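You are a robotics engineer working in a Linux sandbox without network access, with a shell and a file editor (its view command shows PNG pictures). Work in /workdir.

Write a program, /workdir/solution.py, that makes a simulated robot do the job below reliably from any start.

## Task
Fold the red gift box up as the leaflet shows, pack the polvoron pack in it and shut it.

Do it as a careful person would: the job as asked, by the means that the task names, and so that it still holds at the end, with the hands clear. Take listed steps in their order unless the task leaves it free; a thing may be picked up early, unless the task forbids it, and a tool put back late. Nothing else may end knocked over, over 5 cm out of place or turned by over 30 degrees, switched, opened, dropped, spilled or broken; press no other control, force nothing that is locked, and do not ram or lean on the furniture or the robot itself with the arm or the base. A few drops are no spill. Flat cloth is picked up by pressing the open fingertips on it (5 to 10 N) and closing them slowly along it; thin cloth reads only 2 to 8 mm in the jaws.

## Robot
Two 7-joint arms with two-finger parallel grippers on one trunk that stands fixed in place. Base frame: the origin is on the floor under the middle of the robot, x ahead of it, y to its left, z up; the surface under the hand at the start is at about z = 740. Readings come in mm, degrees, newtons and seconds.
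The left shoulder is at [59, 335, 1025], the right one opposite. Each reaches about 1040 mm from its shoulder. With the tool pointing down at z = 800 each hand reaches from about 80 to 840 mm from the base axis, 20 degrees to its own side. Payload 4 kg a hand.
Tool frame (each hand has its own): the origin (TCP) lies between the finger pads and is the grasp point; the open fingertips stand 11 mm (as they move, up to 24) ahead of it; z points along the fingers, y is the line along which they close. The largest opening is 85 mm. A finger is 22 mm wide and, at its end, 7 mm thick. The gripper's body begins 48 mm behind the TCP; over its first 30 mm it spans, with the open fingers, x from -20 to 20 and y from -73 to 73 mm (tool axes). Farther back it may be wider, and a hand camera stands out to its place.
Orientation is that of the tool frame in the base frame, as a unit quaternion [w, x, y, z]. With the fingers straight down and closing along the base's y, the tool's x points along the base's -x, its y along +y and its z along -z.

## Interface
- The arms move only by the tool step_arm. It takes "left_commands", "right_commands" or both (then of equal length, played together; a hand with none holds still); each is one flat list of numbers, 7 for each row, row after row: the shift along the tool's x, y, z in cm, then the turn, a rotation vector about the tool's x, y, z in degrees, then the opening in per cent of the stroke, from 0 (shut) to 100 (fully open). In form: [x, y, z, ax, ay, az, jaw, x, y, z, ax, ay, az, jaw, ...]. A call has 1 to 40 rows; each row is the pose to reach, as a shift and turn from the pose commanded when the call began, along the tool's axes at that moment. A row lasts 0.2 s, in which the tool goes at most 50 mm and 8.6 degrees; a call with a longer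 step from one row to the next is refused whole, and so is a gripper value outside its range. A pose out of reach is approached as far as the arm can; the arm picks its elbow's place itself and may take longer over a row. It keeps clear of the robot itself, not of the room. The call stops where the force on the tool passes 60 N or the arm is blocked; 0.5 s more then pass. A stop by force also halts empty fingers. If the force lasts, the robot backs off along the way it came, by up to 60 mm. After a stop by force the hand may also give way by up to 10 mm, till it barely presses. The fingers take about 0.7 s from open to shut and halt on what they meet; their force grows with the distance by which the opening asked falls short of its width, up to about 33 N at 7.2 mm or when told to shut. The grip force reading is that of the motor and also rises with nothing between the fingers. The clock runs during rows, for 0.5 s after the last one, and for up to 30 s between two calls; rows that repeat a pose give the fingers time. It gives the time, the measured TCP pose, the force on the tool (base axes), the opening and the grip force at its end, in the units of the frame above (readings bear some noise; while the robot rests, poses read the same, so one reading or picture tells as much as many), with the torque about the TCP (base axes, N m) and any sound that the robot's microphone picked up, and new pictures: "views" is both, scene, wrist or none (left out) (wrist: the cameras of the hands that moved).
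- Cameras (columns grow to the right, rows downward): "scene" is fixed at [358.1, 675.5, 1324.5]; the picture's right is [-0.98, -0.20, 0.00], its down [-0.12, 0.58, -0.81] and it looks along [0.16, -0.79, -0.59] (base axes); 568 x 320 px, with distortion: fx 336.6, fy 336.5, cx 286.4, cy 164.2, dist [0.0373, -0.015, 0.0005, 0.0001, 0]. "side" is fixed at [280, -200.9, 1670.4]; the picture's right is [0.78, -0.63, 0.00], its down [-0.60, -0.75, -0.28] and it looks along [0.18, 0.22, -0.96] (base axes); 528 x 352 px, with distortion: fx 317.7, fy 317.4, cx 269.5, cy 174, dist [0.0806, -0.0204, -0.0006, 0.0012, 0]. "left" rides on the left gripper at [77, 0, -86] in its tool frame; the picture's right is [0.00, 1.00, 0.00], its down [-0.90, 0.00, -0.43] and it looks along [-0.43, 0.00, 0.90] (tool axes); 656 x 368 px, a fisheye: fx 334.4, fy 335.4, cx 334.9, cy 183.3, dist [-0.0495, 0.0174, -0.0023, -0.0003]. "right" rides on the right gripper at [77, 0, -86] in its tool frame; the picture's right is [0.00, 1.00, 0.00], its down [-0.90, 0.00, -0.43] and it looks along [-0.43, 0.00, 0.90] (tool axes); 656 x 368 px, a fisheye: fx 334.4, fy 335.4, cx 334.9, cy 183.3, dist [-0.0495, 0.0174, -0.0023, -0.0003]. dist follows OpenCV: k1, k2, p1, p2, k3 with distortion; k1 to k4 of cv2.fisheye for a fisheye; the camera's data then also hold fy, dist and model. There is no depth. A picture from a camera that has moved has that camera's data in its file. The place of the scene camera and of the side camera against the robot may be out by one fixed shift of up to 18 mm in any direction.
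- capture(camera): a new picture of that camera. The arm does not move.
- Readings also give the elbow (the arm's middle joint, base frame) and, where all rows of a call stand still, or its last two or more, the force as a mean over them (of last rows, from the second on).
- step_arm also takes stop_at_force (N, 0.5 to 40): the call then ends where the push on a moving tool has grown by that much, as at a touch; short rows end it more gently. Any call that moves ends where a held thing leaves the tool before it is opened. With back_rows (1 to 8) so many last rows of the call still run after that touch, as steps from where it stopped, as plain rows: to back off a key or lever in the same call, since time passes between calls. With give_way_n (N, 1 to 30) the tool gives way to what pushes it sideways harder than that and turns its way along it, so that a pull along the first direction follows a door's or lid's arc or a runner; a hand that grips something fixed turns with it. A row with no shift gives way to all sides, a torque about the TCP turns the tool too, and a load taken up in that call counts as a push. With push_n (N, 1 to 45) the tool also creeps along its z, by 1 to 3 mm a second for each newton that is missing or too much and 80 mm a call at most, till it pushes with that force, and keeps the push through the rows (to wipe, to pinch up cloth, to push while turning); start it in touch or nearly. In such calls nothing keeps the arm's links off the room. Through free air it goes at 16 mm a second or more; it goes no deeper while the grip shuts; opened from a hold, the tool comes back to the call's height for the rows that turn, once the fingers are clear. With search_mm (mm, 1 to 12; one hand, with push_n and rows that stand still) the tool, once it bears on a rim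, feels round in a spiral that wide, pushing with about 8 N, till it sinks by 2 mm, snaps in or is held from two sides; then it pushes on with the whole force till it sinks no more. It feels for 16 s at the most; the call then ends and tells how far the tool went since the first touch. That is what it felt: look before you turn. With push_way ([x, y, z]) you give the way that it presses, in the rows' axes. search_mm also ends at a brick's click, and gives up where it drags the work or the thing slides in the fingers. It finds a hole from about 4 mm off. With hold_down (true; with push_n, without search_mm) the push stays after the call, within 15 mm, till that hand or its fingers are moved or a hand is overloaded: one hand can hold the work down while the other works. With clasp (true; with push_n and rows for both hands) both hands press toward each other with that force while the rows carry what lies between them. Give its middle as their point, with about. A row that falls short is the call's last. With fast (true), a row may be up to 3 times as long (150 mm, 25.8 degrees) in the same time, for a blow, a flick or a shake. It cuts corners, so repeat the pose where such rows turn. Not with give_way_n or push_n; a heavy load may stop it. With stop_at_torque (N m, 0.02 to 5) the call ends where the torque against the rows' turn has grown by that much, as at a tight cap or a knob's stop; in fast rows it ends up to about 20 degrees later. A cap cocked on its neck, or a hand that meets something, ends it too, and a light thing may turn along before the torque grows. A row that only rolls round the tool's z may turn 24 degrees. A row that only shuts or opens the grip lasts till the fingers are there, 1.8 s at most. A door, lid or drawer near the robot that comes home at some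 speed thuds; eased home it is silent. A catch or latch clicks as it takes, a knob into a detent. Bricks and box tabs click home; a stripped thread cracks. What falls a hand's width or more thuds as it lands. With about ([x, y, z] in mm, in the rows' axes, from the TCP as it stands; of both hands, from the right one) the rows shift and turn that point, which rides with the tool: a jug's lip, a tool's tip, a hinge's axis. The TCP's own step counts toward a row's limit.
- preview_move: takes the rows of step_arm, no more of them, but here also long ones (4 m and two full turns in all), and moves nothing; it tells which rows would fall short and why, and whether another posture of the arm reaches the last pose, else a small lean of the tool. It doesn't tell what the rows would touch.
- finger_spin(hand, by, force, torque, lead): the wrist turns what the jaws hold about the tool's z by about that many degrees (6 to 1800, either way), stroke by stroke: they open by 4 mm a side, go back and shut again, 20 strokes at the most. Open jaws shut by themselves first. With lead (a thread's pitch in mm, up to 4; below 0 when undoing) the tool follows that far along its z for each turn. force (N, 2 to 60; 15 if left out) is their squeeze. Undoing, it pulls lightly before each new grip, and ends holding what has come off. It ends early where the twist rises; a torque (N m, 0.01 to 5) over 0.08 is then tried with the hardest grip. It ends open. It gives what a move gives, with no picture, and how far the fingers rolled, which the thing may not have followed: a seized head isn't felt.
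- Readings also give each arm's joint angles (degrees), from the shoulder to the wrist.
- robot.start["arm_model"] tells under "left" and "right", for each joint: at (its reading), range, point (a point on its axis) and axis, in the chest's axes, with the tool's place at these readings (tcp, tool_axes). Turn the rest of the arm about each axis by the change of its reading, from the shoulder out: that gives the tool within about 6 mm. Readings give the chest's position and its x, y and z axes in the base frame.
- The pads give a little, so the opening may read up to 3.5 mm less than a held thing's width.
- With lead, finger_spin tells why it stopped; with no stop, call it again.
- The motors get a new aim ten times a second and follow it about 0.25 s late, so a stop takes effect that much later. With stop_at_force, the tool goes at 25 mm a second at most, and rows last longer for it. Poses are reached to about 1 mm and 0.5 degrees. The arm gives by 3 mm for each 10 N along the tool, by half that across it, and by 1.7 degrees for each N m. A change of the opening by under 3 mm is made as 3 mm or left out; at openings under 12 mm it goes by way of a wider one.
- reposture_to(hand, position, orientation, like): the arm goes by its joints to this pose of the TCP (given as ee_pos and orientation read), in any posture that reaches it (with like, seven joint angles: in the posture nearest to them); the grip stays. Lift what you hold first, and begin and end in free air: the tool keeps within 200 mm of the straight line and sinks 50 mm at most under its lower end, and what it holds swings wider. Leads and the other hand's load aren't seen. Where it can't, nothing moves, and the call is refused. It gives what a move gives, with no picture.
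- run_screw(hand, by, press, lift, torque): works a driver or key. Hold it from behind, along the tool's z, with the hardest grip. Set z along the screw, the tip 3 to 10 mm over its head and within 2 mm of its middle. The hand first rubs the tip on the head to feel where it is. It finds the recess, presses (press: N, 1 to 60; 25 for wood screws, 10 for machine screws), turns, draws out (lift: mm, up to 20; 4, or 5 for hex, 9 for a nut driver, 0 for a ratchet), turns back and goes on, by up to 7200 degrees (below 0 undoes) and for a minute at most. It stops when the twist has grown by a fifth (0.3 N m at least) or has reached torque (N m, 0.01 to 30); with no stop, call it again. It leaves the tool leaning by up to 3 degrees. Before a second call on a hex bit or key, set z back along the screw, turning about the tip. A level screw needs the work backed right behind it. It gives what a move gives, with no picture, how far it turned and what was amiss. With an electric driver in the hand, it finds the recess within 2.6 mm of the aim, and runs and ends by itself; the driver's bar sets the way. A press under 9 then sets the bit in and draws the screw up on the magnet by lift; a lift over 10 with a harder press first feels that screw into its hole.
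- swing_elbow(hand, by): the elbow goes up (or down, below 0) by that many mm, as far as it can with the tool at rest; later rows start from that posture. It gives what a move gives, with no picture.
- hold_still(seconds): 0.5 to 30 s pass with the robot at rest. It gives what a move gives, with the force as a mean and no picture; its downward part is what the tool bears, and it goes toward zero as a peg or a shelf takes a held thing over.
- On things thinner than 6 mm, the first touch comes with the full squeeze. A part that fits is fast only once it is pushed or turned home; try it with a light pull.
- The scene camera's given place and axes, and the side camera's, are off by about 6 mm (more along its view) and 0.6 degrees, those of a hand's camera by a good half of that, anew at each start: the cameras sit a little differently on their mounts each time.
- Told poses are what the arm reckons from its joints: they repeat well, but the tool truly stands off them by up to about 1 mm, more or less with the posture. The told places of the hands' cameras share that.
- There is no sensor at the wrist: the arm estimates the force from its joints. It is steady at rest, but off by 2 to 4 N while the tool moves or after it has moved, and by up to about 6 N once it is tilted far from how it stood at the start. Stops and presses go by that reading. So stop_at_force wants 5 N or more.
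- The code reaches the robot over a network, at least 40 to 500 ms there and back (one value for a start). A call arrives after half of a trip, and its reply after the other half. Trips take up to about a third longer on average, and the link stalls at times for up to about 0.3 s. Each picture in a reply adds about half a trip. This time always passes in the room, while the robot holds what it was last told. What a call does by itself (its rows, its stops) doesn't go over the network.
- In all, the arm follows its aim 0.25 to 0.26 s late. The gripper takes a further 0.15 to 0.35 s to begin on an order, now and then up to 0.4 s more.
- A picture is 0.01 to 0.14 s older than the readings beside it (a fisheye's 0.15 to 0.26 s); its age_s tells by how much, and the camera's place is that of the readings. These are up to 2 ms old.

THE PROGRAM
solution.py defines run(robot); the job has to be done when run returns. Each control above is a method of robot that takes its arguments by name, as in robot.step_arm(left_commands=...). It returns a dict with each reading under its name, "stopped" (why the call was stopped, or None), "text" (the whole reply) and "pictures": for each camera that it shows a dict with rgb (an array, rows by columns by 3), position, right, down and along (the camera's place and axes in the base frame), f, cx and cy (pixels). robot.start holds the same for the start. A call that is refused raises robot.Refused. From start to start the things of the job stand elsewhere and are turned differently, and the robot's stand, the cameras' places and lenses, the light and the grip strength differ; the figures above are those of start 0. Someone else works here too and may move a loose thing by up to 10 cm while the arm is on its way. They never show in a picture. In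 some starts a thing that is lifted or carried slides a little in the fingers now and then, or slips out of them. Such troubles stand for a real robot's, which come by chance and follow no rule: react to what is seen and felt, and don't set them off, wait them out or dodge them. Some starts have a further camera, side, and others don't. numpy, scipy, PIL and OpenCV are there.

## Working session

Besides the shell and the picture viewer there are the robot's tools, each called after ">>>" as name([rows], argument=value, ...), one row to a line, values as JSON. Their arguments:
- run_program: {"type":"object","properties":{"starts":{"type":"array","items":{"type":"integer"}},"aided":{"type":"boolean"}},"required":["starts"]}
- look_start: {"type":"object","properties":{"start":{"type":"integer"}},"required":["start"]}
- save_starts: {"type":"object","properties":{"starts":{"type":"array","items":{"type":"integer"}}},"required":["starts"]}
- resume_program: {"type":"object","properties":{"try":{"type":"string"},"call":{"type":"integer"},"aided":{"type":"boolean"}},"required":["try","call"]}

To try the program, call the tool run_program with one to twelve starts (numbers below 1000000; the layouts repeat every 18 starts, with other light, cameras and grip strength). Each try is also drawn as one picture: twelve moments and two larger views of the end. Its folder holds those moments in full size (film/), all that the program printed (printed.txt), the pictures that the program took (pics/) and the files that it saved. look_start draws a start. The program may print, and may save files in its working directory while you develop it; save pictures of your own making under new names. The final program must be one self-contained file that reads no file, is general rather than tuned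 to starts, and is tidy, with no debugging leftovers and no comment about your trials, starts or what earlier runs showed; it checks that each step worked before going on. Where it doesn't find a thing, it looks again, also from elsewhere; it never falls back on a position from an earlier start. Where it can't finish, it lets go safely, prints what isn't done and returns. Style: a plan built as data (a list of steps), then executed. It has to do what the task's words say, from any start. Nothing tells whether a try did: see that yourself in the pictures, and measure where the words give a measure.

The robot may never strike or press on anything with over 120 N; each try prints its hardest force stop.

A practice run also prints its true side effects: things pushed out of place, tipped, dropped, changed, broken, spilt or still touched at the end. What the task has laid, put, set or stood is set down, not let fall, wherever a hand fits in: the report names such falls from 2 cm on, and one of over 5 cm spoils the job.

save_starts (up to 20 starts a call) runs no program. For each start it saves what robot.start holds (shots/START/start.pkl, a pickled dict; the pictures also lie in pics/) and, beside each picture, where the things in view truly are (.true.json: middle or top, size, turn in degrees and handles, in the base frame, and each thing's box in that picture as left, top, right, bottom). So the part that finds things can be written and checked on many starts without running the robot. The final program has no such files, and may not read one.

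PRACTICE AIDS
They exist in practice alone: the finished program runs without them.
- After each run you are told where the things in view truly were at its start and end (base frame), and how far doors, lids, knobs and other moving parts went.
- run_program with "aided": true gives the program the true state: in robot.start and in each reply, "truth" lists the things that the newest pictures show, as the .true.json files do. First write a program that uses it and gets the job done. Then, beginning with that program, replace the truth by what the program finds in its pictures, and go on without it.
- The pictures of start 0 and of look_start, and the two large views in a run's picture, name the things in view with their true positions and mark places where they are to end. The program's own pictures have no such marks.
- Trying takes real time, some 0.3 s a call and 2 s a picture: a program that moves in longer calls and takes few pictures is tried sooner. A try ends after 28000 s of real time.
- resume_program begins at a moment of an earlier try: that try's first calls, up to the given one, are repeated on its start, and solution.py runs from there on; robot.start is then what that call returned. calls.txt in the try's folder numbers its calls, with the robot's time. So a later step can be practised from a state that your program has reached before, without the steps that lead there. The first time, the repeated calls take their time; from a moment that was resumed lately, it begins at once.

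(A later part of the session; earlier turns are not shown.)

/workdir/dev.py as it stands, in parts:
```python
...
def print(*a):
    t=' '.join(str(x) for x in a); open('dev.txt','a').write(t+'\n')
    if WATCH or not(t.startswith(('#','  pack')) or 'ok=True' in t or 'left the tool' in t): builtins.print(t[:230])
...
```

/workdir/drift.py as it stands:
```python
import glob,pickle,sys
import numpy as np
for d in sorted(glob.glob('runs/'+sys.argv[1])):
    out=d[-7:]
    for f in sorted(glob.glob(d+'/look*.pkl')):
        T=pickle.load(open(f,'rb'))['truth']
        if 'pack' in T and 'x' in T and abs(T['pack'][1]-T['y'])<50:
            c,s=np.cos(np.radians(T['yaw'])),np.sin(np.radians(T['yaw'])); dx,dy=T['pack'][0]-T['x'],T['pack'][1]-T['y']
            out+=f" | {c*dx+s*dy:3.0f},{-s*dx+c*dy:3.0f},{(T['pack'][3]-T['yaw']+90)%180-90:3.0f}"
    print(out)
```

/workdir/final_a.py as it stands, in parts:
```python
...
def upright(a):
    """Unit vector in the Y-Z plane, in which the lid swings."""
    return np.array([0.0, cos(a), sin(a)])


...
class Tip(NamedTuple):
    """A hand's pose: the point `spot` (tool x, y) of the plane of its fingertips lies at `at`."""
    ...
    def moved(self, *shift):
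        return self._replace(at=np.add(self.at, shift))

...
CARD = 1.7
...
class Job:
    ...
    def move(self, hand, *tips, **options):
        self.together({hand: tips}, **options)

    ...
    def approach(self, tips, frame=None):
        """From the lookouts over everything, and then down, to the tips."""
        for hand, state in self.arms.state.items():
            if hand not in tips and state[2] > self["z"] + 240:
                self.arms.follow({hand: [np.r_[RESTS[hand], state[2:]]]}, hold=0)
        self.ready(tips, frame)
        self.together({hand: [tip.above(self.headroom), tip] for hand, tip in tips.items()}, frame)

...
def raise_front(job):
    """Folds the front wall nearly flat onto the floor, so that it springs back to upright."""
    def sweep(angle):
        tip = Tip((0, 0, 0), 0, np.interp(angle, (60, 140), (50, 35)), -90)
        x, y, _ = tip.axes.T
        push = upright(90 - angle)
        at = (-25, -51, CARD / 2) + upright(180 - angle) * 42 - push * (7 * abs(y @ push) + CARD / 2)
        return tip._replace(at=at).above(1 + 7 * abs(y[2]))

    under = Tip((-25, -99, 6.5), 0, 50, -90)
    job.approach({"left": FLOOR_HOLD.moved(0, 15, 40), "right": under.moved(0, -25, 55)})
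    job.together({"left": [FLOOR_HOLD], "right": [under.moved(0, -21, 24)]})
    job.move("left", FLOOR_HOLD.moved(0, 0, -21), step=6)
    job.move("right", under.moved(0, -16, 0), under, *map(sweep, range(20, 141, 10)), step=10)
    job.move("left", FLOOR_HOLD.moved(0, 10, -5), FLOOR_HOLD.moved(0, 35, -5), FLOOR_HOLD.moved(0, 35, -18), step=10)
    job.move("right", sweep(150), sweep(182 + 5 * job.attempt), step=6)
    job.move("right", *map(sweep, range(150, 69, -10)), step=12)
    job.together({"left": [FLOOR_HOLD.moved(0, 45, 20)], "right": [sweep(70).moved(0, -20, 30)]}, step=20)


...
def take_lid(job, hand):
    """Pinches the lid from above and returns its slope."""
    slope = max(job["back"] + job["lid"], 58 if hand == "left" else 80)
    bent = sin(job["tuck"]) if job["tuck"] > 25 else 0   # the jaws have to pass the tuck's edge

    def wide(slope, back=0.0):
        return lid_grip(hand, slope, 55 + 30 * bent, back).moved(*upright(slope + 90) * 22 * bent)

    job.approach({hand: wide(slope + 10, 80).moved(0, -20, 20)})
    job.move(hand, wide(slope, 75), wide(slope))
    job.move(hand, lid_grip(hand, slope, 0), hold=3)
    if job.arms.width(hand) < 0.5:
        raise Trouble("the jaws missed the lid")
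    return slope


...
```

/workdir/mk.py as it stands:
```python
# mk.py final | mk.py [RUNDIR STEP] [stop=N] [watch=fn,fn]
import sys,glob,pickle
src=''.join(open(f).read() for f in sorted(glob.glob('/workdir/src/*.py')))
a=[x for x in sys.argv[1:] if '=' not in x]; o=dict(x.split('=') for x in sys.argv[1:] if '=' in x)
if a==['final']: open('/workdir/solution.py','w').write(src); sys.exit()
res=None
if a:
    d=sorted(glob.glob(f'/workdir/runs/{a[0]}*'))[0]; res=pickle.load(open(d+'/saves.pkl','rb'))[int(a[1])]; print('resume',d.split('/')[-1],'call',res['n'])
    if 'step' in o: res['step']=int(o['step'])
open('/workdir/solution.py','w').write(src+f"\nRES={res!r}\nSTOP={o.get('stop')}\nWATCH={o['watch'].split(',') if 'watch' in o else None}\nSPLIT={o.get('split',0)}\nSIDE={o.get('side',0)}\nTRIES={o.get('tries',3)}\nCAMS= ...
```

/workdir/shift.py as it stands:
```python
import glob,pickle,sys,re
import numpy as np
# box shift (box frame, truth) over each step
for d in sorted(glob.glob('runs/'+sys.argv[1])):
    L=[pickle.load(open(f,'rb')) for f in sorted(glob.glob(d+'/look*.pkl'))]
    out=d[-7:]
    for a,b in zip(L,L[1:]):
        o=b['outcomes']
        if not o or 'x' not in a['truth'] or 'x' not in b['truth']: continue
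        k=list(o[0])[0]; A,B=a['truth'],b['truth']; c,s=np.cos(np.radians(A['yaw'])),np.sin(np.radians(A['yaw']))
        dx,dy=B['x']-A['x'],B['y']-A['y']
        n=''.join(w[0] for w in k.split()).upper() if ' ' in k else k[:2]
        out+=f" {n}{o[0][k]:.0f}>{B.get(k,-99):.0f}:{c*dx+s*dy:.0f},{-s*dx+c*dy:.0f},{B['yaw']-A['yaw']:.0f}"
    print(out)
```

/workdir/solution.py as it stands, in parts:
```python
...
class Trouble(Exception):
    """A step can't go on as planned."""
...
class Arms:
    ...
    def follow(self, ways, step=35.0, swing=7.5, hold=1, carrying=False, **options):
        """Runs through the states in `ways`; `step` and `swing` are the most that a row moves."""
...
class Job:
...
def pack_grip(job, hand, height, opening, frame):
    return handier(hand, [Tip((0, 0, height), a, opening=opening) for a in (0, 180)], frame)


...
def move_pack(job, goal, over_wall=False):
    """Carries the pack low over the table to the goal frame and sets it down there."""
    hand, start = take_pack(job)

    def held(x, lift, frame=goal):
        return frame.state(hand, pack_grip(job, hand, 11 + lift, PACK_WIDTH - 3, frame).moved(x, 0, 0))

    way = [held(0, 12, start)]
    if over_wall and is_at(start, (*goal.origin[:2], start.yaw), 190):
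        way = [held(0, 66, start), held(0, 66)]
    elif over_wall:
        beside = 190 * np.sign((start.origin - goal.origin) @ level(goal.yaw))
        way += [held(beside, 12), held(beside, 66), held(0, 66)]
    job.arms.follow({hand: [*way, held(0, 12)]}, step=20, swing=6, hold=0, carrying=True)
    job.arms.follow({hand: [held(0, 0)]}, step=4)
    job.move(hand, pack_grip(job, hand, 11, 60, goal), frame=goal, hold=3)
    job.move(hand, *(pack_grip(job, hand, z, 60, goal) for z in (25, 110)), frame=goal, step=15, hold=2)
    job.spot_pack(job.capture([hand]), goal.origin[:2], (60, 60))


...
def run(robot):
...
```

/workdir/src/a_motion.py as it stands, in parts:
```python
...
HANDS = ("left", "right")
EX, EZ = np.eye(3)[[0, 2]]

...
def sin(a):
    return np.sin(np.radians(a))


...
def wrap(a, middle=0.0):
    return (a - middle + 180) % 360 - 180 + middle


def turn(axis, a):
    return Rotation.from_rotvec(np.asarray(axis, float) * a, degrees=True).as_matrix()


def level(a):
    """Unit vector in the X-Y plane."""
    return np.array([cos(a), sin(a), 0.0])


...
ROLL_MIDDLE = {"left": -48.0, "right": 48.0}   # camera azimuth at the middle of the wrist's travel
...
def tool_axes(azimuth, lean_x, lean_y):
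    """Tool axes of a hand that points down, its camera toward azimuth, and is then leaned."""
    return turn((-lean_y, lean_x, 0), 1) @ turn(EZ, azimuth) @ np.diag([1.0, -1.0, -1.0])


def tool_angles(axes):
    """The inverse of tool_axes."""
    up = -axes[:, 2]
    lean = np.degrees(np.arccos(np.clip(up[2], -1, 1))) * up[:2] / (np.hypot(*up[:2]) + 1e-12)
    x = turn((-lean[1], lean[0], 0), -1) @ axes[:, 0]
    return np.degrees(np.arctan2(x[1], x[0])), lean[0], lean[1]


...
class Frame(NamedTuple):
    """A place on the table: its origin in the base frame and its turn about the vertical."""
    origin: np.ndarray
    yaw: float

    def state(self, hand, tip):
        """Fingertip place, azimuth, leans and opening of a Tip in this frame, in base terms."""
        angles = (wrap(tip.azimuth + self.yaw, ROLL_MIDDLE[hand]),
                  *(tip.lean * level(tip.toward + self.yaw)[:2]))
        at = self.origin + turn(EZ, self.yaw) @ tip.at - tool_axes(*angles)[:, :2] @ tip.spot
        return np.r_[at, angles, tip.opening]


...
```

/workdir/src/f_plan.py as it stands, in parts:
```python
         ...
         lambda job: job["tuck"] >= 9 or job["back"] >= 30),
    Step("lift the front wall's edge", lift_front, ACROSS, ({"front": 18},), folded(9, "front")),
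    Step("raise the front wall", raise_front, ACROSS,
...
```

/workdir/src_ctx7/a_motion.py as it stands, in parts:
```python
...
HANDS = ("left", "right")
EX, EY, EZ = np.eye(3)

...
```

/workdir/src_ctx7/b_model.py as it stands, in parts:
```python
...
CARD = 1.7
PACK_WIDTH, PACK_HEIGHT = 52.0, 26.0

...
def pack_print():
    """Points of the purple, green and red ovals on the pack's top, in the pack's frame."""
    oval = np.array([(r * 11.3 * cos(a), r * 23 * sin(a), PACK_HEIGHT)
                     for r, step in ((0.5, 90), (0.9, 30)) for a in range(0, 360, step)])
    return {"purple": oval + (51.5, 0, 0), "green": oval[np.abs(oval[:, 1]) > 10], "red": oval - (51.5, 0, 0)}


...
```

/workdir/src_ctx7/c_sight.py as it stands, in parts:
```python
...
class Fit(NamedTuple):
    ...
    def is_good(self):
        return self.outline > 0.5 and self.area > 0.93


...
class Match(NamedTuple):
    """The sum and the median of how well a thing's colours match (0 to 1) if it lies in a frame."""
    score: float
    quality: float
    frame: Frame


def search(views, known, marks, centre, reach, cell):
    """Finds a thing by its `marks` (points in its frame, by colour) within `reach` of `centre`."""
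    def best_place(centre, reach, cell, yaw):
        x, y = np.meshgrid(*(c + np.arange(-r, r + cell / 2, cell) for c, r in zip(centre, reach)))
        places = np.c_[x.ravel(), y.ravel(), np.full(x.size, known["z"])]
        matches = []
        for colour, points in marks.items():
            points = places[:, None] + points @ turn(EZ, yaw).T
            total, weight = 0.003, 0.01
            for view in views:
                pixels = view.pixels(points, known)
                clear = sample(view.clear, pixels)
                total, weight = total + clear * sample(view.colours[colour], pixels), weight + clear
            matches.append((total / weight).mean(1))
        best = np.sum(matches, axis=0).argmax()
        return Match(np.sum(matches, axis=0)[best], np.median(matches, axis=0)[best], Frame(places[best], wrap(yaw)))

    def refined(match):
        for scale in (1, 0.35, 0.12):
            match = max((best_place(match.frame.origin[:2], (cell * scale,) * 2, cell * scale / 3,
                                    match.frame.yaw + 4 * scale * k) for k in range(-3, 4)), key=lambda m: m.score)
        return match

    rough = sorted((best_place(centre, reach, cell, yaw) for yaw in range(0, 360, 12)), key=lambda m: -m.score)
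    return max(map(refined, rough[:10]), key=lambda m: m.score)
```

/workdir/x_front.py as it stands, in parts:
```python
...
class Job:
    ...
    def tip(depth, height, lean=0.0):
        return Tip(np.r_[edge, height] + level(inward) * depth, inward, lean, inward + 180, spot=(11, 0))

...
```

```bash
cd /workdir && grep -h -A1 "^#6" runs/053*/dev.txt | grep -o "fr=[0-9]*([0-9]*)" | tr '\n' ' '; python3 - <<'EOF'
def sub(f,a,b):
    s=open(f).read(); assert s.count(a)==1,(f,a,s.count(a)); open(f,'w').write(s.replace(a,b))
f='src/e_steps.py'
sub(f,'''        push = upright(90 - angle)
        at = (-25, -51, CARD / 2) + upright(180 - angle) * 42 - push''','''        push, reach = upright(90 - angle), np.interp(angle, (20, 60), (46.5, 42))
        at = (-25, -51, CARD / 2) + upright(180 - angle) * reach - push''')
sub(f,'under = Tip((-25, -99, 6.5), 0, 50, -90)','under = Tip((-25, -100, 6.5), 0, 50, -90)')
sub(f,'''    slope = max(job["back"] + job["lid"], 58 if hand == "left" else 80)
''','''    # Jaws that shut askew on the lid jerk the box; the right arm can't come down as flat as it grips.
    slope, entry = np.maximum(job["back"] + job["lid"], (58, 58) if hand == "left" else (70, 80))
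''')
sub(f,'''    job.approach({hand: wide(slope + 10, 80).moved(0, -20, 20)})
    job.move(hand, wide(slope, 75), wide(slope))
''','''    job.approach({hand: wide(entry + 10, 80).moved(0, -20, 20)})
    job.move(hand, wide(entry, 75), wide(entry), wide(slope))
''')
EOF
echo; grep -n '"lid"' src/f_plan.py; python3 mk.py && OMP_NUM_THREADS=1 python3 dry2.py 0
```

```text
fr=17(16) fr=15(17) fr=16(17) fr=16(17) fr=17(17) fr=15(16) fr=17(17) fr=18(17) fr=17(17) fr=17(17) fr=15(17) fr=22(22) 
30:                                  ({wing: 91, "lid": -15},), folded(80, wing))
47:         ({"back": 85, "lid": -28, "tuck": 5, "left back ear": -40, "right back ear": -40},), folded(78, "back"),
53:         ({"lid": 89, "tuck": 90}, {"lid": 30, "tuck": 55}, {"lid": 24, "tuck": 3}), folded(72, "lid"),
55:    Step("press the lid shut", press_lid, None, ({"lid": 89},), folded(85, "lid"), ("tuck the lid in",)),
The box is folded, packed and shut.
0 [474.0, 133.0] -123.0 calls 311 691 s
   ['carry:67', 'slide_blank:102', 'bring:136'] left D 265 j6 7 W [ 245.  153. 1072.]
   ['fold_ears:363'] right D 263 j6 46 W [ 297. -227. 1004.]
```

```bash
cd /workdir && sed -i 's/({"front": 18},), folded(9, "front"))/({"front": 18},), folded(12, "front"))/' src/f_plan.py && grep -n 'folded(12' src/f_plan.py && python3 - <<'EOF'
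import glob,pickle
for d in sorted(glob.glob('runs/05[03]_*')):
    out=d[-7:]
    for f in sorted(glob.glob(d+'/look*.pkl')):
        L=pickle.load(open(f,'rb')); T=L['truth']; A=L['after']
        if 'pack' in T and 'x' in T and abs(T['pack'][1]-T['y'])<50 and T.get('lid',99)<50:
            out+=f" | {A['back']+A['lid']:.0f}({T.get('back',90)+T['lid']:.0f})"
    print(out)
EOF
python3 mk.py
```

```text
42:    Step("lift the front wall's edge", lift_front, ACROSS, ({"front": 18},), folded(12, "front")),
start10 | 61(62) | 74(72) | 73(72)
start11 | 61(62) | 74(72) | 72(72)
start12 | 62(63) | 74(72) | 73(73)
start13 | 60(62) | 74(72) | 73(72)
start15 | 61(62) | 75(72) | 73(73)
start16 | 63(64) | 74(72) | 73(73)
start17 | 60(62) | 76(72) | 77(70) | 78(72) | 74(69)
_start9
start18 | 60(61) | 73(73) | 73(73)
start19 | 59(61) | 74(72) | 73(72)
start20 | 60(61) | 74(72) | 72(72)
start21
start22 | 62(63) | 75(73) | 74(73)
start23 | 59(61) | 74(72) | 73(72)
start24 | 64(64) | 75(72) | 74(73)
start25 | 59(61) | 74(72) | 72(72)
start26 | 63(64) | 74(72) | 73(73)
start27 | 60(62) | 74(72) | 72(72)
start28 | 59(61) | 74(72) | 72(72)
start35 | 61(62) | 74(72) | 72(72)
```

>>> run_program(starts=[25,28,43], aided=true)

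```text
start 25: the program ran to its end; ended at 864 s after 383 calls; force stops 0; side effects: none; picture: runs/063_start25/film.png
truly, at the start (base frame, mm): red gift box middle [441.0, 203.0, 741.0], turned -9.0 degrees; polvoron pack middle [436.0, -136.0, 753.0], turned -90.0 degrees; red gift box inside top [442.0, 207.0, 742.0], turned -9.0 degrees; red gift box right lid wing middle [564.0, 341.0, 741.0], turned to 0.0 degrees (shut 90.0, open 0.0); red gift box lid middle [464.0, 354.0, 741.0], turned to -0.0 degrees (shut 90.0, open 0.0); red gift box tuck flap middle [474.0, 426.0, 741.0], turned to -0.0 degrees (shut 90.0, open 0.0); red gift box back wall middle [452.0, 279.0, 741.0], turned to -0.0 degrees (shut 90.0, open 0.0); red gift box right back ear middle [561.0, 261.0, 741.0], turned to 0.0 degrees (shut 90.0, open 0.0); red gift box left lid wing middle [363.0, 371.0, 741.0], turned to 0.0 degrees (shut 90.0, open 0.0); red gift box right outer wall middle [557.0, 186.0, 741.0], turned to -0.0 degrees (shut 90.0, open 0.0); red gift box left back ear middle [343.0, 294.0, 741.0], turned to 0.0 degrees (shut 90.0, open 0.0); red gift box right wall top middle [585.0, 182.0, 741.0], turned to -0.0 degrees (shut 90.0, open 0.0); red gift box front wall middle [430.0, 127.0, 741.0], turned to 0.0 degrees (shut 90.0, open 0.0); red gift box right front ear middle [539.0, 112.0, 741.0], turned to -0.0 degrees (shut 90.0, open 0.0); red gift box right inner wall middle [612.0, 177.0, 741.0], turned to -0.0 degrees (shut 90.0, open 0.0); red gift box left outer wall middle [325.0, 220.0, 741.0], turned to -0.0 degrees (shut 90.0, open 0.0)
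truly, at the end (base frame, mm): red gift box middle [410.0, 122.0, 741.0], turned -86.0 degrees; polvoron pack middle [402.0, 117.0, 755.0], turned -84.0 degrees; red gift box inside top [414.0, 122.0, 742.0], turned -86.0 degrees; red gift box right wall top middle [417.0, 33.0, 793.0], turned to 91.2 degrees (shut 90.0, open 0.0); red gift box left wall top middle [403.0, 210.0, 793.0], turned to 92.5 degrees (shut 90.0, open 0.0); red gift box right lid wing middle [416.0, 40.0, 772.0], turned to 90.6 degrees (shut 90.0, open 0.0); red gift box right back ear middle [445.0, 36.0, 765.0], turned to 89.5 degrees (shut 90.0, open 0.0); red gift box right outer wall middle [417.0, 31.0, 767.0], turned to 89.5 degrees (shut 90.0, open 0.0); red gift box right inner wall middle [417.0, 36.0, 768.0], turned to 88.0 degrees (shut 90.0, open 0.0); red gift box lid middle [410.0, 122.0, 791.0], turned to 91.4 degrees (shut 90.0, open 0.0); red gift box right front ear middle [388.0, 31.0, 766.0], turned to 89.4 degrees (shut 90.0, open 0.0); red gift box left back ear middle [432.0, 212.0, 765.0], turned to 89.5 degrees (shut 90.0, open 0.0); red gift box left lid wing middle [403.0, 204.0, 772.0], turned to 90.7 degrees (shut 90.0, open 0.0); red gift box left outer wall middle [403.0, 212.0, 767.0], turned to 89.5 degrees (shut 90.0, open 0.0); red gift box left inner wall middle [403.0, 207.0, 767.0], turned to 86.7 degrees (shut 90.0, open 0.0); red gift box back wall middle [460.0, 126.0, 767.0], turned to 91.1 degrees (shut 90.0, open 0.0)
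truly, parts that move: red gift box right lid wing turns from 90 (shut) to 0 (open) degrees: 0 at the start, 0 to 172 on the way, 90.6 at the end; red gift box lid turns from 90 (shut) to 0 (open) degrees: -0 at the start, -53.4 to 91.4 on the way, 91.4 at the end; red gift box tuck flap turns from 90 (shut) to 0 (open) degrees: -0 at the start, -3.4 to 108.4 on the way, 88.1 at the end; red gift box back wall turns from 90 (shut) to 0 (open) degrees: -0 at the start, -0 to 170.2 on the way, 91.1 at the end; red gift box right back ear turns from 90 (shut) to 0 (open) degrees: 0 at the start, -81.9 to 167.4 on the way, 89.5 at the end; red gift box left lid wing turns from 90 (shut) to 0 (open) degrees: 0 at the start, 0 to 172 on the way, 90.7 at the end; red gift box right outer wall turns from 90 (shut) to 0 (open) degrees: -0 at the start, -0 to 90.4 on the way, 89.5 at the end; red gift box left back ear turns from 90 (shut) to 0 (open) degrees: 0 at the start, -81.9 to 165.6 on the way, 89.5 at the end
DONE 863.2

start 28: the program ran to its end; ended at 859 s after 391 calls; force stops 0; side effects: none; picture: runs/063_start28/film.png
truly, at the start (base frame, mm): red gift box middle [483.0, 105.0, 741.0], turned -102.0 degrees; polvoron pack middle [478.0, -184.0, 753.0], turned -89.0 degrees; red gift box inside top [487.0, 104.0, 742.0], turned -102.0 degrees; red gift box right inner wall middle [446.0, -64.0, 741.0], turned to -0.0 degrees (shut 90.0, open 0.0); red gift box right wall top middle [452.0, -37.0, 741.0], turned to -0.0 degrees (shut 90.0, open 0.0); red gift box right back ear middle [533.0, -19.0, 741.0], turned to 0.0 degrees (shut 90.0, open 0.0); red gift box right outer wall middle [458.0, -9.0, 741.0], turned to -0.0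 degrees (shut 90.0, open 0.0); red gift box right lid wing middle [612.0, -28.0, 741.0], turned to 0.0 degrees (shut 90.0, open 0.0); red gift box left inner wall middle [520.0, 274.0, 741.0], turned to -0.0 degrees (shut 90.0, open 0.0); red gift box left wall top middle [514.0, 247.0, 741.0], turned to -0.0 degrees (shut 90.0, open 0.0); red gift box left outer wall middle [508.0, 219.0, 741.0], turned to -0.0 degrees (shut 90.0, open 0.0); red gift box left front ear middle [433.0, 229.0, 741.0], turned to -0.0 degrees (shut 90.0, open 0.0); red gift box left back ear middle [581.0, 197.0, 741.0], turned to 0.0 degrees (shut 90.0, open 0.0); red gift box right front ear middle [386.0, 13.0, 741.0], turned to -0.0 degrees (shut 90.0, open 0.0); red gift box back wall middle [559.0, 88.0, 741.0], turned to -0.0 degrees (shut 90.0, open 0.0); red gift box left lid wing middle [656.0, 171.0, 741.0], turned to 0.0 degrees (shut 90.0, open 0.0)
truly, at the end (base frame, mm): red gift box middle [418.0, 127.0, 741.0], turned -87.0 degrees; polvoron pack middle [413.0, 124.0, 755.0], turned -86.0 degrees; red gift box inside top [422.0, 127.0, 742.0], turned -87.0 degrees; red gift box right wall top middle [422.0, 38.0, 793.0], turned to 90.8 degrees (shut 90.0, open 0.0); red gift box left wall top middle [413.0, 215.0, 793.0], turned to 89.6 degrees (shut 90.0, open 0.0); red gift box right lid wing middle [421.0, 44.0, 772.0], turned to 90.3 degrees (shut 90.0, open 0.0); red gift box right back ear middle [450.0, 39.0, 765.0], turned to 89.4 degrees (shut 90.0, open 0.0); red gift box right outer wall middle [422.0, 36.0, 767.0], turned to 89.5 degrees (shut 90.0, open 0.0); red gift box right inner wall middle [422.0, 41.0, 768.0], turned to 88.4 degrees (shut 90.0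, open 0.0); red gift box lid middle [418.0, 127.0, 791.0], turned to 91.5 degrees (shut 90.0, open 0.0); red gift box right front ear middle [393.0, 37.0, 766.0], turned to 89.4 degrees (shut 90.0, open 0.0); red gift box left back ear middle [442.0, 217.0, 765.0], turned to 89.4 degrees (shut 90.0, open 0.0); red gift box left lid wing middle [413.0, 209.0, 772.0], turned to 90.5 degrees (shut 90.0, open 0.0); red gift box left outer wall middle [413.0, 218.0, 767.0], turned to 89.5 degrees (shut 90.0, open 0.0); red gift box left inner wall middle [414.0, 212.0, 768.0], turned to 89.6 degrees (shut 90.0, open 0.0); red gift box back wall middle [468.0, 129.0, 767.0], turned to 90.9 degrees (shut 90.0, open 0.0)
truly, parts that move: red gift box right inner wall turns from 90 (shut) to 0 (open) degrees: -0 at the start, -0.1 to 105.5 on the way, 88.4 at the end; red gift box right wall top turns from 90 (shut) to 0 (open) degrees: -0 at the start, -0 to 100.3 on the way, 90.8 at the end; red gift box right back ear turns from 90 (shut) to 0 (open) degrees: 0 at the start, -81.9 to 166.6 on the way, 89.4 at the end; red gift box right outer wall turns from 90 (shut) to 0 (open) degrees: -0 at the start, -0.6 to 90.4 on the way, 89.5 at the end; red gift box right lid wing turns from 90 (shut) to 0 (open) degrees: 0 at the start, 0 to 172 on the way, 90.3 at the end; red gift box left inner wall turns from 90 (shut) to 0 (open) degrees: -0 at the start, -0.1 to 105.6 on the way, 89.6 at the end; red gift box left wall top turns from 90 (shut) to 0 (open) degrees: -0 at the start, -0 to 102.4 on the way, 89.6 at the end; red gift box left outer wall turns from 90 (shut) to 0 (open) degrees: -0 at the start, -0.1 to 90.5 on the way, 89.5 at the end
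DONE 857.9

start 43: the program ran to its end; ended at 798 s after 384 calls; force stops 0; side effects: none; picture: runs/063_start43/film.png
truly, at the start (base frame, mm): red gift box middle [441.0, 203.0, 741.0], turned -9.0 degrees; polvoron pack middle [436.0, -136.0, 753.0], turned -90.0 degrees; red gift box inside top [442.0, 207.0, 742.0], turned -9.0 degrees; red gift box tuck flap middle [474.0, 426.0, 741.0], turned to -0.0 degrees (shut 90.0, open 0.0); red gift box front wall middle [430.0, 127.0, 741.0], turned to 0.0 degrees (shut 90.0, open 0.0); red gift box lid middle [464.0, 354.0, 741.0], turned to -0.0 degrees (shut 90.0, open 0.0); red gift box right front ear middle [539.0, 112.0, 741.0], turned to -0.0 degrees (shut 90.0, open 0.0); red gift box left lid wing middle [363.0, 371.0, 741.0], turned to 0.0 degrees (shut 90.0, open 0.0); red gift box right lid wing middle [564.0, 341.0, 741.0], turned to 0.0 degrees (shut 90.0, open 0.0); red gift box back wall middle [452.0, 279.0, 741.0], turned to -0.0 degrees (shut 90.0, open 0.0); red gift box left front ear middle [321.0, 145.0, 741.0], turned to -0.0 degrees (shut 90.0, open 0.0); red gift box left back ear middle [343.0, 294.0, 741.0], turned to 0.0 degrees (shut 90.0, open 0.0); red gift box right back ear middle [561.0, 261.0, 741.0], turned to 0.0 degrees (shut 90.0, open 0.0); red gift box right outer wall middle [557.0, 186.0, 741.0], turned to -0.0 degrees (shut 90.0, open 0.0); red gift box right wall top middle [585.0, 182.0, 741.0], turned to -0.0 degrees (shut 90.0, open 0.0); red gift box right inner wall middle [612.0, 177.0, 741.0], turned to -0.0 degrees (shut 90.0, open 0.0)
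truly, at the end (base frame, mm): red gift box middle [411.0, 129.0, 741.0], turned -88.0 degrees; polvoron pack middle [409.0, 128.0, 755.0], turned -87.0 degrees; red gift box inside top [415.0, 130.0, 742.0], turned -88.0 degrees; red gift box right wall top middle [414.0, 41.0, 793.0], turned to 90.3 degrees (shut 90.0, open 0.0); red gift box left wall top middle [407.0, 218.0, 793.0], turned to 94.6 degrees (shut 90.0, open 0.0); red gift box right lid wing middle [414.0, 47.0, 772.0], turned to 90.1 degrees (shut 90.0, open 0.0); red gift box right back ear middle [443.0, 42.0, 765.0], turned to 89.4 degrees (shut 90.0, open 0.0); red gift box right outer wall middle [415.0, 38.0, 767.0], turned to 89.5 degrees (shut 90.0, open 0.0); red gift box right inner wall middle [414.0, 44.0, 768.0], turned to 88.9 degrees (shut 90.0, open 0.0); red gift box lid middle [411.0, 129.0, 791.0], turned to 91.4 degrees (shut 90.0, open 0.0); red gift box right front ear middle [385.0, 40.0, 766.0], turned to 89.4 degrees (shut 90.0, open 0.0); red gift box left back ear middle [435.0, 219.0, 765.0], turned to 89.5 degrees (shut 90.0, open 0.0); red gift box left lid wing middle [407.0, 212.0, 772.0], turned to 90.1 degrees (shut 90.0, open 0.0); red gift box left outer wall middle [407.0, 220.0, 767.0], turned to 89.5 degrees (shut 90.0, open 0.0); red gift box left inner wall middle [407.0, 215.0, 767.0], turned to 84.6 degrees (shut 90.0, open 0.0); red gift box back wall middle [461.0, 132.0, 767.0], turned to 91.0 degrees (shut 90.0, open 0.0)
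truly, parts that move: red gift box tuck flap turns from 90 (shut) to 0 (open) degrees: -0 at the start, -5 to 109.4 on the way, 88.1 at the end; red gift box front wall turns from 90 (shut) to 0 (open) degrees: 0 at the start, -0.1 to 163.6 on the way, 89.3 at the end; red gift box lid turns from 90 (shut) to 0 (open) degrees: -0 at the start, -52.7 to 91.4 on the way, 91.4 at the end; red gift box right front ear turns from 90 (shut) to 0 (open) degrees: -0 at the start, -72.2 to 166.6 on the way, 89.4 at the end; red gift box left lid wing turns from 90 (shut) to 0 (open) degrees: 0 at the start, 0 to 172 on the way, 90.1 at the end; red gift box right lid wing turns from 90 (shut) to 0 (open) degrees: 0 at the start, 0 to 172 on the way, 90.1 at the end; red gift box back wall turns from 90 (shut) to 0 (open) degrees: -0 at the start, -0 to 169.8 on the way, 91 at the end; red gift box left front ear turns from 90 (shut) to 0 (open) degrees: -0 at the start, -72.2 to 165.8 on the way, 89.4 at the end
DONE 797.4
```

```bash
cd /workdir && cp final_a.py solution.py && R=$(ls runs | tail -1 | cut -c1-3) && python3 drift.py "$R*" && python3 shift.py "$R*" && grep -h "take_lid" runs/$R*/moves.txt | grep " R\[" | cut -c1-130
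```

```text
start25 |   3, -3,  0 |   2, -2,  0 |   3, -3,  0 |   4, -8,  2 |   4, -8,  2
start28 |   3, -2,  0 |   2, -2,  0 |   2, -2,  0 |   3, -5,  1 |   3, -5,  1
start43 |   1, -0,  0 |   1,  1,  0 |   2, -0,  0 |   1, -2,  1 |   1, -2,  1
start25 tu18>17:0,-2,0 fr18>17:0,1,0 fr86>86:0,3,0 ba85>84:1,-6,-1 RI18>18:-4,0,0 LI18>5:5,-0,1 RFE88>87:0,0,0 LFE88>83:-1,0,0 RO90>90:-0,-1,0 LO90>90:4,2,0 RW91>91:1,1,0 LW91>91:-0,-1,1 li89>91:-0,-1,0 li89>91:0,0,0
start28 tu18>18:0,-1,0 fr18>17:-0,1,0 fr86>85:-0,4,0 ba85>83:0,-7,0 RI18>6:-3,0,0 LI18>15:4,-0,1 RFE88>86:0,0,0 LFE88>86:0,0,0 RO90>90:-2,2,0 LO90>90:4,2,0 RW91>90:0,2,0 LW91>91:-1,0,1 li89>91:-1,1,1 li89>92:0,0,0
start43 tu18>18:0,-1,0 fr18>22:1,1,0 fr86>85:-0,5,0 ba85>83:-1,-7,0 RI18>4:-3,-1,0 LI18>12:4,-0,1 RFE88>86:0,0,0 LFE88>86:0,1,0 RO90>90:-1,1,-1 LO90>90:2,-0,1 RW91>90:1,-0,0 LW91>90:-1,0,0 li89>91:-1,0,1 li89>91:0,0,0
330 t748 take_lid:1153 R[-22.2  74.6 132.5] F[-4 -1  2] w55.3 g0 j[ 24  62 -43  47  16  80  41]  
331 t751 take_lid:1154 R[-22.2  74.1 131.7] F[-3 -2  1] w2.0 g36 j[ 24  62 -43  47  16  81  41]  
349 t790 take_lid:1153 R[-21.8  75.3 132. ] F[-1  0  2] w55.6 g0 j[ 23  64 -46  45  18  82  40]  
350 t792 take_lid:1154 R[-22.2  74.7 130.4] F[-2  0  1] w2.0 g35 j[ 24  64 -46  45  18  83  41]  
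339 t744 take_lid:1153 R[-22.   74.1 131.9] F[2 1 2] w54.8 g0 j[ 24  61 -40  48  12  79  41]  
340 t747 take_lid:1154 R[-21.8  73.6 131.6] F[2 0 1] w2.0 g28 j[ 24  61 -40  47  12  79  41]  
358 t784 take_lid:1153 R[-22.1  76.9 131.3] F[1 2 2] w54.8 g0 j[ 23  66 -47  42  18  84  39]  
359 t787 take_lid:1154 R[-22.6  77.3 130.9] F[0 1 1] w2.0 g29 j[ 23  66 -47  41  18  85  39]  
331 t693 take_lid:1153 R[-21.5  73.9 132.2] F[1 1 1] w55.2 g0 j[ 24  61 -40  49  12  78  40]  
332 t696 take_lid:1154 R[-21.4  73.5 132.2] F[ 2  0 -1] w2.0 g21 j[ 24  61 -40  49  12  78  40]  
350 t729 take_lid:1153 R[-21.3  75.7 132.1] F[3 0 1] w55.6 g0 j[ 23  64 -48  47  19  80  37]  
351 t731 take_lid:1154 R[-21.8  75.9 131.7] F[2 0 0] w2.0 g21 j[ 23  64 -47  46  19  81  37]  
```

```bash
cd /workdir; f=$(grep -l "move_pack.*left the tool" runs/0[3-6]*/moves.txt); echo $f; for g in $f; do grep -B3 -A6 "move_pack.*left the tool" $g | sed 's/ j\[[^]]*\]//g' | cut -c1-220; grep "pack" $(dirname $g)/dev.txt | cut -c1-150; done; grep -h "  pack" runs/05[03]*/dev.txt | wc -l
```

```text
runs/053_start21/moves.txt
27 t66 take_pack:861 R[378.2  32.4  65.1] F[ 0  0 -1] w70.5 g0  
29 t70 take_pack:865 R[379.2  32.8  10.9] F[ 0 -1  0] w70.5 g0  
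30 t71 take_pack:868 R[379.8  32.4  11.4] F[0 0 0] w51.9 g18  
31 t76 move_pack:887 R[545.8  66.1  25.7] F[ 0 -1  0] w48.3 g0 stopped in row 16 (right hand): the held thing left the tool; the commanded pose is now the measured one 
32 t77 withdraw:692 R[545.8  65.8  25.4] F[ 0 -2  4] w69.6 g0  
33 t79 withdraw:692 R[545.7  65.7  95.9] F[ 0  0 -1] w69.6 g0  
34 t82 views_from:644 L[188.6 -22.2 289.6] F[1 0 0] w0.0 g27 R[585.6  20.2 290. ] F[-1  0  1] w0.0 g29  
35 t86 roll:612 L[188.1 -22.1 289.2] F[0 3 2] w0.0 g27 R[585.3  20.4 290.2] F[ 0 -1 -1] w0.0 g29  
36 t87 views_from:647 L[188.  -22.1 290.2] F[1 3 2] w0.0 g26 R[585.   20.1 290.2] F[ 0 -1 -1] w0.0 g29  
39 t93 approach:632 L[-171.4  -38.3  289.9] F[4 2 0] w0.0 g27  
#1 find the box and the pack n2 t17
  pack [433.5 -94.6 -91.3] (433.0, -95.0, 753.0, -91.0, 0)
#3 put the pack aside n21 t55
  pack [434.3 -95.2 -91.8] (433.0, -95.0, 753.0, -91.0, 0)
  pack [434.6 -96.  -91.1] (433.0, -95.0, 753.0, -91.0, 0)
  ! 31 t76 move_pack:887 R[545.8  66.1  25.7] F[ 0 -1  0] w48.3 g0 j[  4  35  -7 116   7  29 -14] stopped in row 16 (right hand): the held thing left 
Trouble while trying to put the pack aside: stopped in row 16 (right hand): the held thing left the tool; the commanded pose is now the measured one
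  pack [ 452.1 -252.5 -175.3] (451.0, -253.0, 753.0, -175.0, 0)
  pack [ 451.8 -254.5 -175.3] (451.0, -253.0, 753.0, -175.0, 0)
  pack [ 391.2 -248.5 -175.5] (391.0, -247.0, 753.0, -175.0, 0)
  pack [ 391.1 -248.4 -175.5] (391.0, -247.0, 753.0, -175.0, 0)
  pack [ 449.5 -271.9 -180. ] (450.0, -270.0, 753.0, -180.0, 0)
143
```

```bash
cd /workdir && cat > hackdrop.py <<'EOF'
import sys,subprocess
subprocess.run(['python3','mk.py','063_start43','15','stop=16','watch=take_pack'])
s=open('solution.py').read()
a='    job.arms.follow({hand: [*way, held(0, 12)]}'
assert s.count(a)==1
open('solution.py','w').write(s.replace(a,f'''    if job.attempt==0:
        job.arms.follow({{hand: way[:-1]+[held({sys.argv[1]},66)]}}, step=20, swing=6)
        job.move(hand, pack_grip(job, hand, 77, 60, goal).moved({sys.argv[1]},0,0), frame=goal, hold=3)
        raise Trouble("test")
'''+a))
EOF
python3 hackdrop.py 70
```

```text
resume 063_start43 call 285
```

>>> resume_program(try="063_start43", call=285, aided=true)

```text
start 43: the program ran to its end; ended at 780 s after 93 calls; force stops 0; side effects: none; picture: runs/064_start43/film.png
truly, at the start (base frame, mm): red gift box middle [441.0, 203.0, 741.0], turned -9.0 degrees; polvoron pack middle [436.0, -136.0, 753.0], turned -90.0 degrees; red gift box inside top [442.0, 207.0, 742.0], turned -9.0 degrees; red gift box tuck flap middle [474.0, 426.0, 741.0], turned to -0.0 degrees (shut 90.0, open 0.0); red gift box front wall middle [430.0, 127.0, 741.0], turned to 0.0 degrees (shut 90.0, open 0.0); red gift box lid middle [464.0, 354.0, 741.0], turned to -0.0 degrees (shut 90.0, open 0.0); red gift box right front ear middle [539.0, 112.0, 741.0], turned to -0.0 degrees (shut 90.0, open 0.0); red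 gift box left lid wing middle [363.0, 371.0, 741.0], turned to 0.0 degrees (shut 90.0, open 0.0); red gift box right lid wing middle [564.0, 341.0, 741.0], turned to 0.0 degrees (shut 90.0, open 0.0); red gift box back wall middle [452.0, 279.0, 741.0], turned to -0.0 degrees (shut 90.0, open 0.0); red gift box left front ear middle [321.0, 145.0, 741.0], turned to -0.0 degrees (shut 90.0, open 0.0); red gift box left back ear middle [343.0, 294.0, 741.0], turned to 0.0 degrees (shut 90.0, open 0.0); red gift box right back ear middle [561.0, 261.0, 741.0], turned to 0.0 degrees (shut 90.0, open 0.0); red gift box right outer wall middle [557.0, 186.0, 741.0], turned to -0.0 degrees (shut 90.0, open 0.0); red gift box right wall top middle [585.0, 182.0, 741.0], turned to -0.0 degrees (shut 90.0, open 0.0); red gift box right inner wall middle [612.0, 177.0, 741.0], turned to -0.0 degrees (shut 90.0, open 0.0)
truly, at the end (base frame, mm): red gift box middle [406.0, 121.0, 741.0], turned -89.0 degrees; polvoron pack middle [407.0, 99.0, 780.0], turned -89.0 degrees; red gift box inside top [410.0, 121.0, 742.0], turned -89.0 degrees; red gift box tuck flap middle [514.0, 124.0, 901.0], turned to 4.6 degrees (shut 90.0, open 0.0); red gift box right lid wing middle [484.0, 21.0, 838.0], turned to 0.2 degrees (shut 90.0, open 0.0); red gift box left lid wing middle [479.0, 225.0, 838.0], turned to 0.2 degrees (shut 90.0, open 0.0); red gift box lid middle [481.0, 123.0, 837.0], turned to -28.7 degrees (shut 90.0, open 0.0); red gift box right wall top middle [408.0, 32.0, 793.0], turned to 91.0 degrees (shut 90.0, open 0.0); red gift box left wall top middle [404.0, 210.0, 793.0], turned to 94.8 degrees (shut 90.0, open 0.0); red gift box right outer wall middle [408.0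, 30.0, 767.0], turned to 89.5 degrees (shut 90.0, open 0.0); red gift box right inner wall middle [408.0, 35.0, 768.0], turned to 88.2 degrees (shut 90.0, open 0.0); red gift box left outer wall middle [404.0, 212.0, 767.0], turned to 89.5 degrees (shut 90.0, open 0.0); red gift box left inner wall middle [404.0, 207.0, 767.0], turned to 84.4 degrees (shut 90.0, open 0.0); red gift box back wall middle [457.0, 122.0, 767.0], turned to 89.9 degrees (shut 90.0, open 0.0); red gift box front wall middle [355.0, 120.0, 767.0], turned to 89.3 degrees (shut 90.0, open 0.0); gift box leaflet middle [801.0, 220.0, 873.0], turned -78.0 degrees
truly, parts that move: red gift box tuck flap turns from 90 (shut) to 0 (open) degrees: -0 at the start, -5 to 43.9 on the way, 4.6 at the end; red gift box front wall turns from 90 (shut) to 0 (open) degrees: 0 at the start, -0.1 to 163.6 on the way, 89.3 at the end; red gift box lid turns from 90 (shut) to 0 (open) degrees: -0 at the start, -52.7 to 14.8 on the way, -28.7 at the end; red gift box right front ear turns from 90 (shut) to 0 (open) degrees: -0 at the start, -72.2 to 166.6 on the way, 89.4 at the end; red gift box left lid wing turns from 90 (shut) to 0 (open) degrees: 0 at the start, 0 to 0.3 on the way, 0.2 at the end; red gift box right lid wing turns from 90 (shut) to 0 (open) degrees: 0 at the start, 0 to 0.2 on the way, 0.2 at the end; red gift box back wall turns from 90 (shut) to 0 (open) degrees: -0 at the start, -0 to 169.8 on the way, 89.9 at the end; red gift box left front ear turns from 90 (shut) to 0 (open) degrees: -0 at the start, -72.2 to 165.8 on the way, 89.4 at the end
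#15 put the pack into the box n285 t0
  pack [ 449.6 -271.8 -180. ] (450.0, -270.0, 753.0, -180.0, 0)
  pack [ 449.8 -271.6 -180. ] (450.0, -270.0, 753.0, -180.0, 0)
Trouble while trying to put the pack into the box: test
  look n307 ok=False sh0.92/0.92 box 407,127,-89 err [ 0.6  6.5 -0.1] LT=87(95)
  look n312 ok=True sh0.91/0.93 box 406,121,-89 err [ 0.  -0.2  0.5] LT=87(95)
  retry 1 n 312 put the pack into the box
  pack None (407.0, 99.0, 780.0, -89.0, 23)
  pack None (407.0, 99.0, 780.0, -89.0, 23)
  pack [ 442.9   56.5 -115.5] (407.0, 99.0, 780.0, -89.0, 23)
  pack None (407.0, 99.0, 780.0, -89.0, 23)
Trouble while trying to put the pack into the box: the pack isn't where it was
  look n340 ok=False sh0.91/0.92 box 406,121,-89 err [ 0.  -0.2  0.5] LT=87(95)
  look n345 ok=True sh0.91/0.94 box 406,121,-89 err [-0.  -0.2  0.5] LT=87(95)
  retry 2 n 345 put the pack into the box
  pack None (407.0, 99.0, 780.0, -89.0, 23)
  pack None (407.0, 99.0, 780.0, -89.0, 23)
  pack [ 441.8   57.9 -111.8] (407.0, 99.0, 780.0, -89.0, 23)
  pack None (407.0, 99.0, 780.0, -89.0, 23)
Trouble while trying to put the pack into the box: the pack isn't where it was
  look n373 ok=False sh0.92/0.92 box 406,121,-89 err [-0.  -0.2  0.5] LT=87(95)
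  look n378 ok=True sh0.91/0.94 box 406,121,-89 err [ 0.1 -0.2  0.5] LT=87(95)
NOT DONE put the pack into the box
```

```bash
cd /workdir && cp -r src src_ctx8a && python3 - <<'EOF'
def sub(f,a,b):
    s=open(f).read(); assert s.count(a)==1,(f,a,s.count(a)); open(f,'w').write(s.replace(a,b))
sub('src/a_motion.py','EX, EZ = np.eye(3)[[0, 2]]','EX, EY, EZ = np.eye(3)')
sub('src/a_motion.py','''    """A place on the table: its origin in the base frame and its turn about the vertical."""
    origin: np.ndarray
    yaw: float

    def state(self, hand, tip):
        """Fingertip place, azimuth, leans and opening of a Tip in this frame, in base terms."""
        angles = (wrap(tip.azimuth + self.yaw, ROLL_MIDDLE[hand]),
                  *(tip.lean * level(tip.toward + self.yaw)[:2]))
        at = self.origin + turn(EZ, self.yaw) @ tip.at - tool_axes(*angles)[:, :2] @ tip.spot
        return np.r_[at, angles, tip.opening]
''','''    """A thing's place: its origin in the base frame, its turn about the vertical and about its own Y."""
    origin: np.ndarray
    yaw: float
    slant: float = 0.0

    @property
    def axes(self):
        return turn(EZ, self.yaw) @ turn(EY, self.slant)

    def state(self, hand, tip):
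        """Fingertip place, azimuth, leans and opening of a Tip in this frame, in base terms."""
        azimuth, *lean = tool_angles(self.axes @ tip.axes)
        at = self.origin + self.axes @ (tip.at - tip.axes[:, :2] @ tip.spot)
        return np.r_[at, wrap(azimuth, ROLL_MIDDLE[hand]), lean, tip.opening]
''')
sub('src/b_model.py','PACK_WIDTH, PACK_HEIGHT = 52.0, 26.0','PACK_LENGTH, PACK_WIDTH, PACK_HEIGHT = 135.0, 52.0, 26.0')
f='src/c_sight.py'
sub(f,'''def search(views, known, marks, centre, reach, cell):
    """Finds a thing by its `marks` (points in its frame, by colour) within `reach` of `centre`."""
    def best_place(centre, reach, cell, yaw):
        x, y = np.meshgrid(*(c + np.arange(-r, r + cell / 2, cell) for c, r in zip(centre, reach)))
        places = np.c_[x.ravel(), y.ravel(), np.full(x.size, known["z"])]
        matches = []
        for colour, points in marks.items():
            points = places[:, None] + points @ turn(EZ, yaw).T
''','''def search(views, known, centre, reach, slant, cell=12):
    """Finds the pack by its print within `reach` of `centre`, its lower end on the table."""
    def best_place(centre, reach, cell, yaw):
        x, y = np.meshgrid(*(c + np.arange(-r, r + cell / 2, cell) for c, r in zip(centre, reach)))
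        places = np.c_[x.ravel(), y.ravel(), np.full(x.size, known["z"] + PACK_LENGTH / 2 * abs(sin(slant)))]
        matches = []
        for colour, points in pack_print().items():
            points = places[:, None] + points @ Frame(places[0], yaw, slant).axes.T
''')
sub(f,'''        return Match(np.sum(matches, axis=0)[best], np.median(matches, axis=0)[best], Frame(places[best], wrap(yaw)))
''','''        return Match(np.sum(matches, axis=0)[best], np.median(matches, axis=0)[best],
                     Frame(places[best], wrap(yaw), slant))
''')
sub(f,'''how well a thing's colours match (0 to 1) if it lies in a frame''','''how well the pack's colours match (0 to 1) if it lies in a frame''')
sub(f,'''        return self.outline > 0.5 and self.area > 0.93
''','''        return (self.outline > 0.5 and self.area > 0.93) or (self.outline > 0.85 and self.area > 0.88)
''')
EOF
ls runs/064_start43/pics | sed -n '1,200p' | grep png | tr '\n' ' '; cat runs/064_start43/pics/$(ls runs/064_start43/pics | grep json | sed -n 3p) | head -c 900; echo; sed -n 1,40p vt.py; grep -n "def loadcam" -A12 lib.py
```

```text
329_right.png 334_right.png 337_side.png 338_right.png 340_side.png 342_side.png 351_left.png 352_right.png 357_left.png 358_right.png 362_left.png 363_right.png 367_left.png 368_right.png 373_left.png 374_right.png 379_right.png 386_left.png 387_right.png 392_left.png 393_right.png 397_left.png 398_right.png 402_left.png 403_right.png 407_left.png 408_right.png 414_right.png 421_left.png 422_right.png 426_left.png 427_right.png {"position": [186.3, 11.3, 1716.9], "right": [0.3803, -0.9249, 0.0], "down": [-0.8898, -0.3659, -0.2726], "along": [0.2521, 0.1037, -0.9621], "f": 350.1, "cx": 269.5, "cy": 174.0, "fy": 349.7, "dist": [0.0806, -0.0204, -0.0006, 0.0012, 0], "model":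 "radial", "age_s": 0.078}
import pickle,sys,time
for f in ('a_motion','b_model','c_sight'): exec(open(f'/workdir/src/{f}.py').read())
np.set_printoptions(suppress=True,precision=2,linewidth=200)
def known0(**k):
    d={n:0. for n in FOLDS}; d.update(x=0.,y=0.,z=740.,yaw=0.); d.update({f'{h} {n}':0. for h in HANDS for n in SEAT}); d.update(k); return d
def truthpose(T):
    # least squares over all reported pivots for a flat blank
    P=[];Qq=[]
    for t in T:
        n=t['name']
        if n=='red gift box': b=t
    return b['centre'][0],b['centre'][1],b['yaw']
def overlay(view,known,reach=3,sc=1.5):
    im=cv2.resize(np.ascontiguousarray(view.picture['rgb'][:,:,::-1]),None,fx=sc,fy=sc,interpolation=cv2.INTER_CUBIC)
    e=view.edges(known,reach); R=rims(known); m=e.misses(known,R[0],R[2])
    for p in view.pixels(R[0],known): cv2.circle(im,tuple(np.round((p+.5)*sc-.5).astype(int)),0,(255,255,255),-1)
    at=e.target+e.normal*m[:,None]
    for p,f,mm in zip(at,e.found,m): cv2.circle(im,tuple(np.round((p+.5)*sc-.5).astype(int)),1,(0,160,0) if f and abs(mm)<1.5 else (255,0,0),-1)
    return im
def tile(ims,c,fn='/workdir/v/a.png'):
    ims=list(ims)
    while len(ims)%c: ims.append(ims[0]*0)
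    cv2.imwrite(fn,np.vstack([np.hstack(ims[i:i+c]) for i in range(0,len(ims),c)]))
7:def loadcam(png):
8-    c=json.load(open(png.replace('.png','.json'))); c['rgb']=cv2.imread(png)[:,:,::-1].copy()
9-    for k in('position','right','down','along','dist'): c[k]=np.array(c[k],float)
10-    return c
11-def project(c,P):
12-    d=np.asarray(P,float)-c['position']; x=d@c['right']; y=d@c['down']; z=d@c['along']; k=c['dist']
13-    if c['model']=='fisheye':
14-        r=np.hypot(x,y)+1e-9; t=np.arctan2(r,z); t2=t*t
15-        s=t*(1+t2*(k[0]+t2*(k[1]+t2*(k[2]+t2*k[3]))))/r; u,v=x*s,y*s
16-    else:
17-        z=np.maximum(z,1e-3); a,b=x/z,y/z; r2=np.minimum(a*a+b*b,2.5); s=1+r2*(k[0]+r2*(k[1]+r2*k[4]))
18-        u=a*s+2*k[2]*a*b+k[3]*(r2+2*a*a); v=b*s+k[2]*(r2+2*b*b)+2*k[3]*a*b
19-    return np.stack([c['f']*u+c['cx'],c['fy']*v+c['cy']],-1)
```

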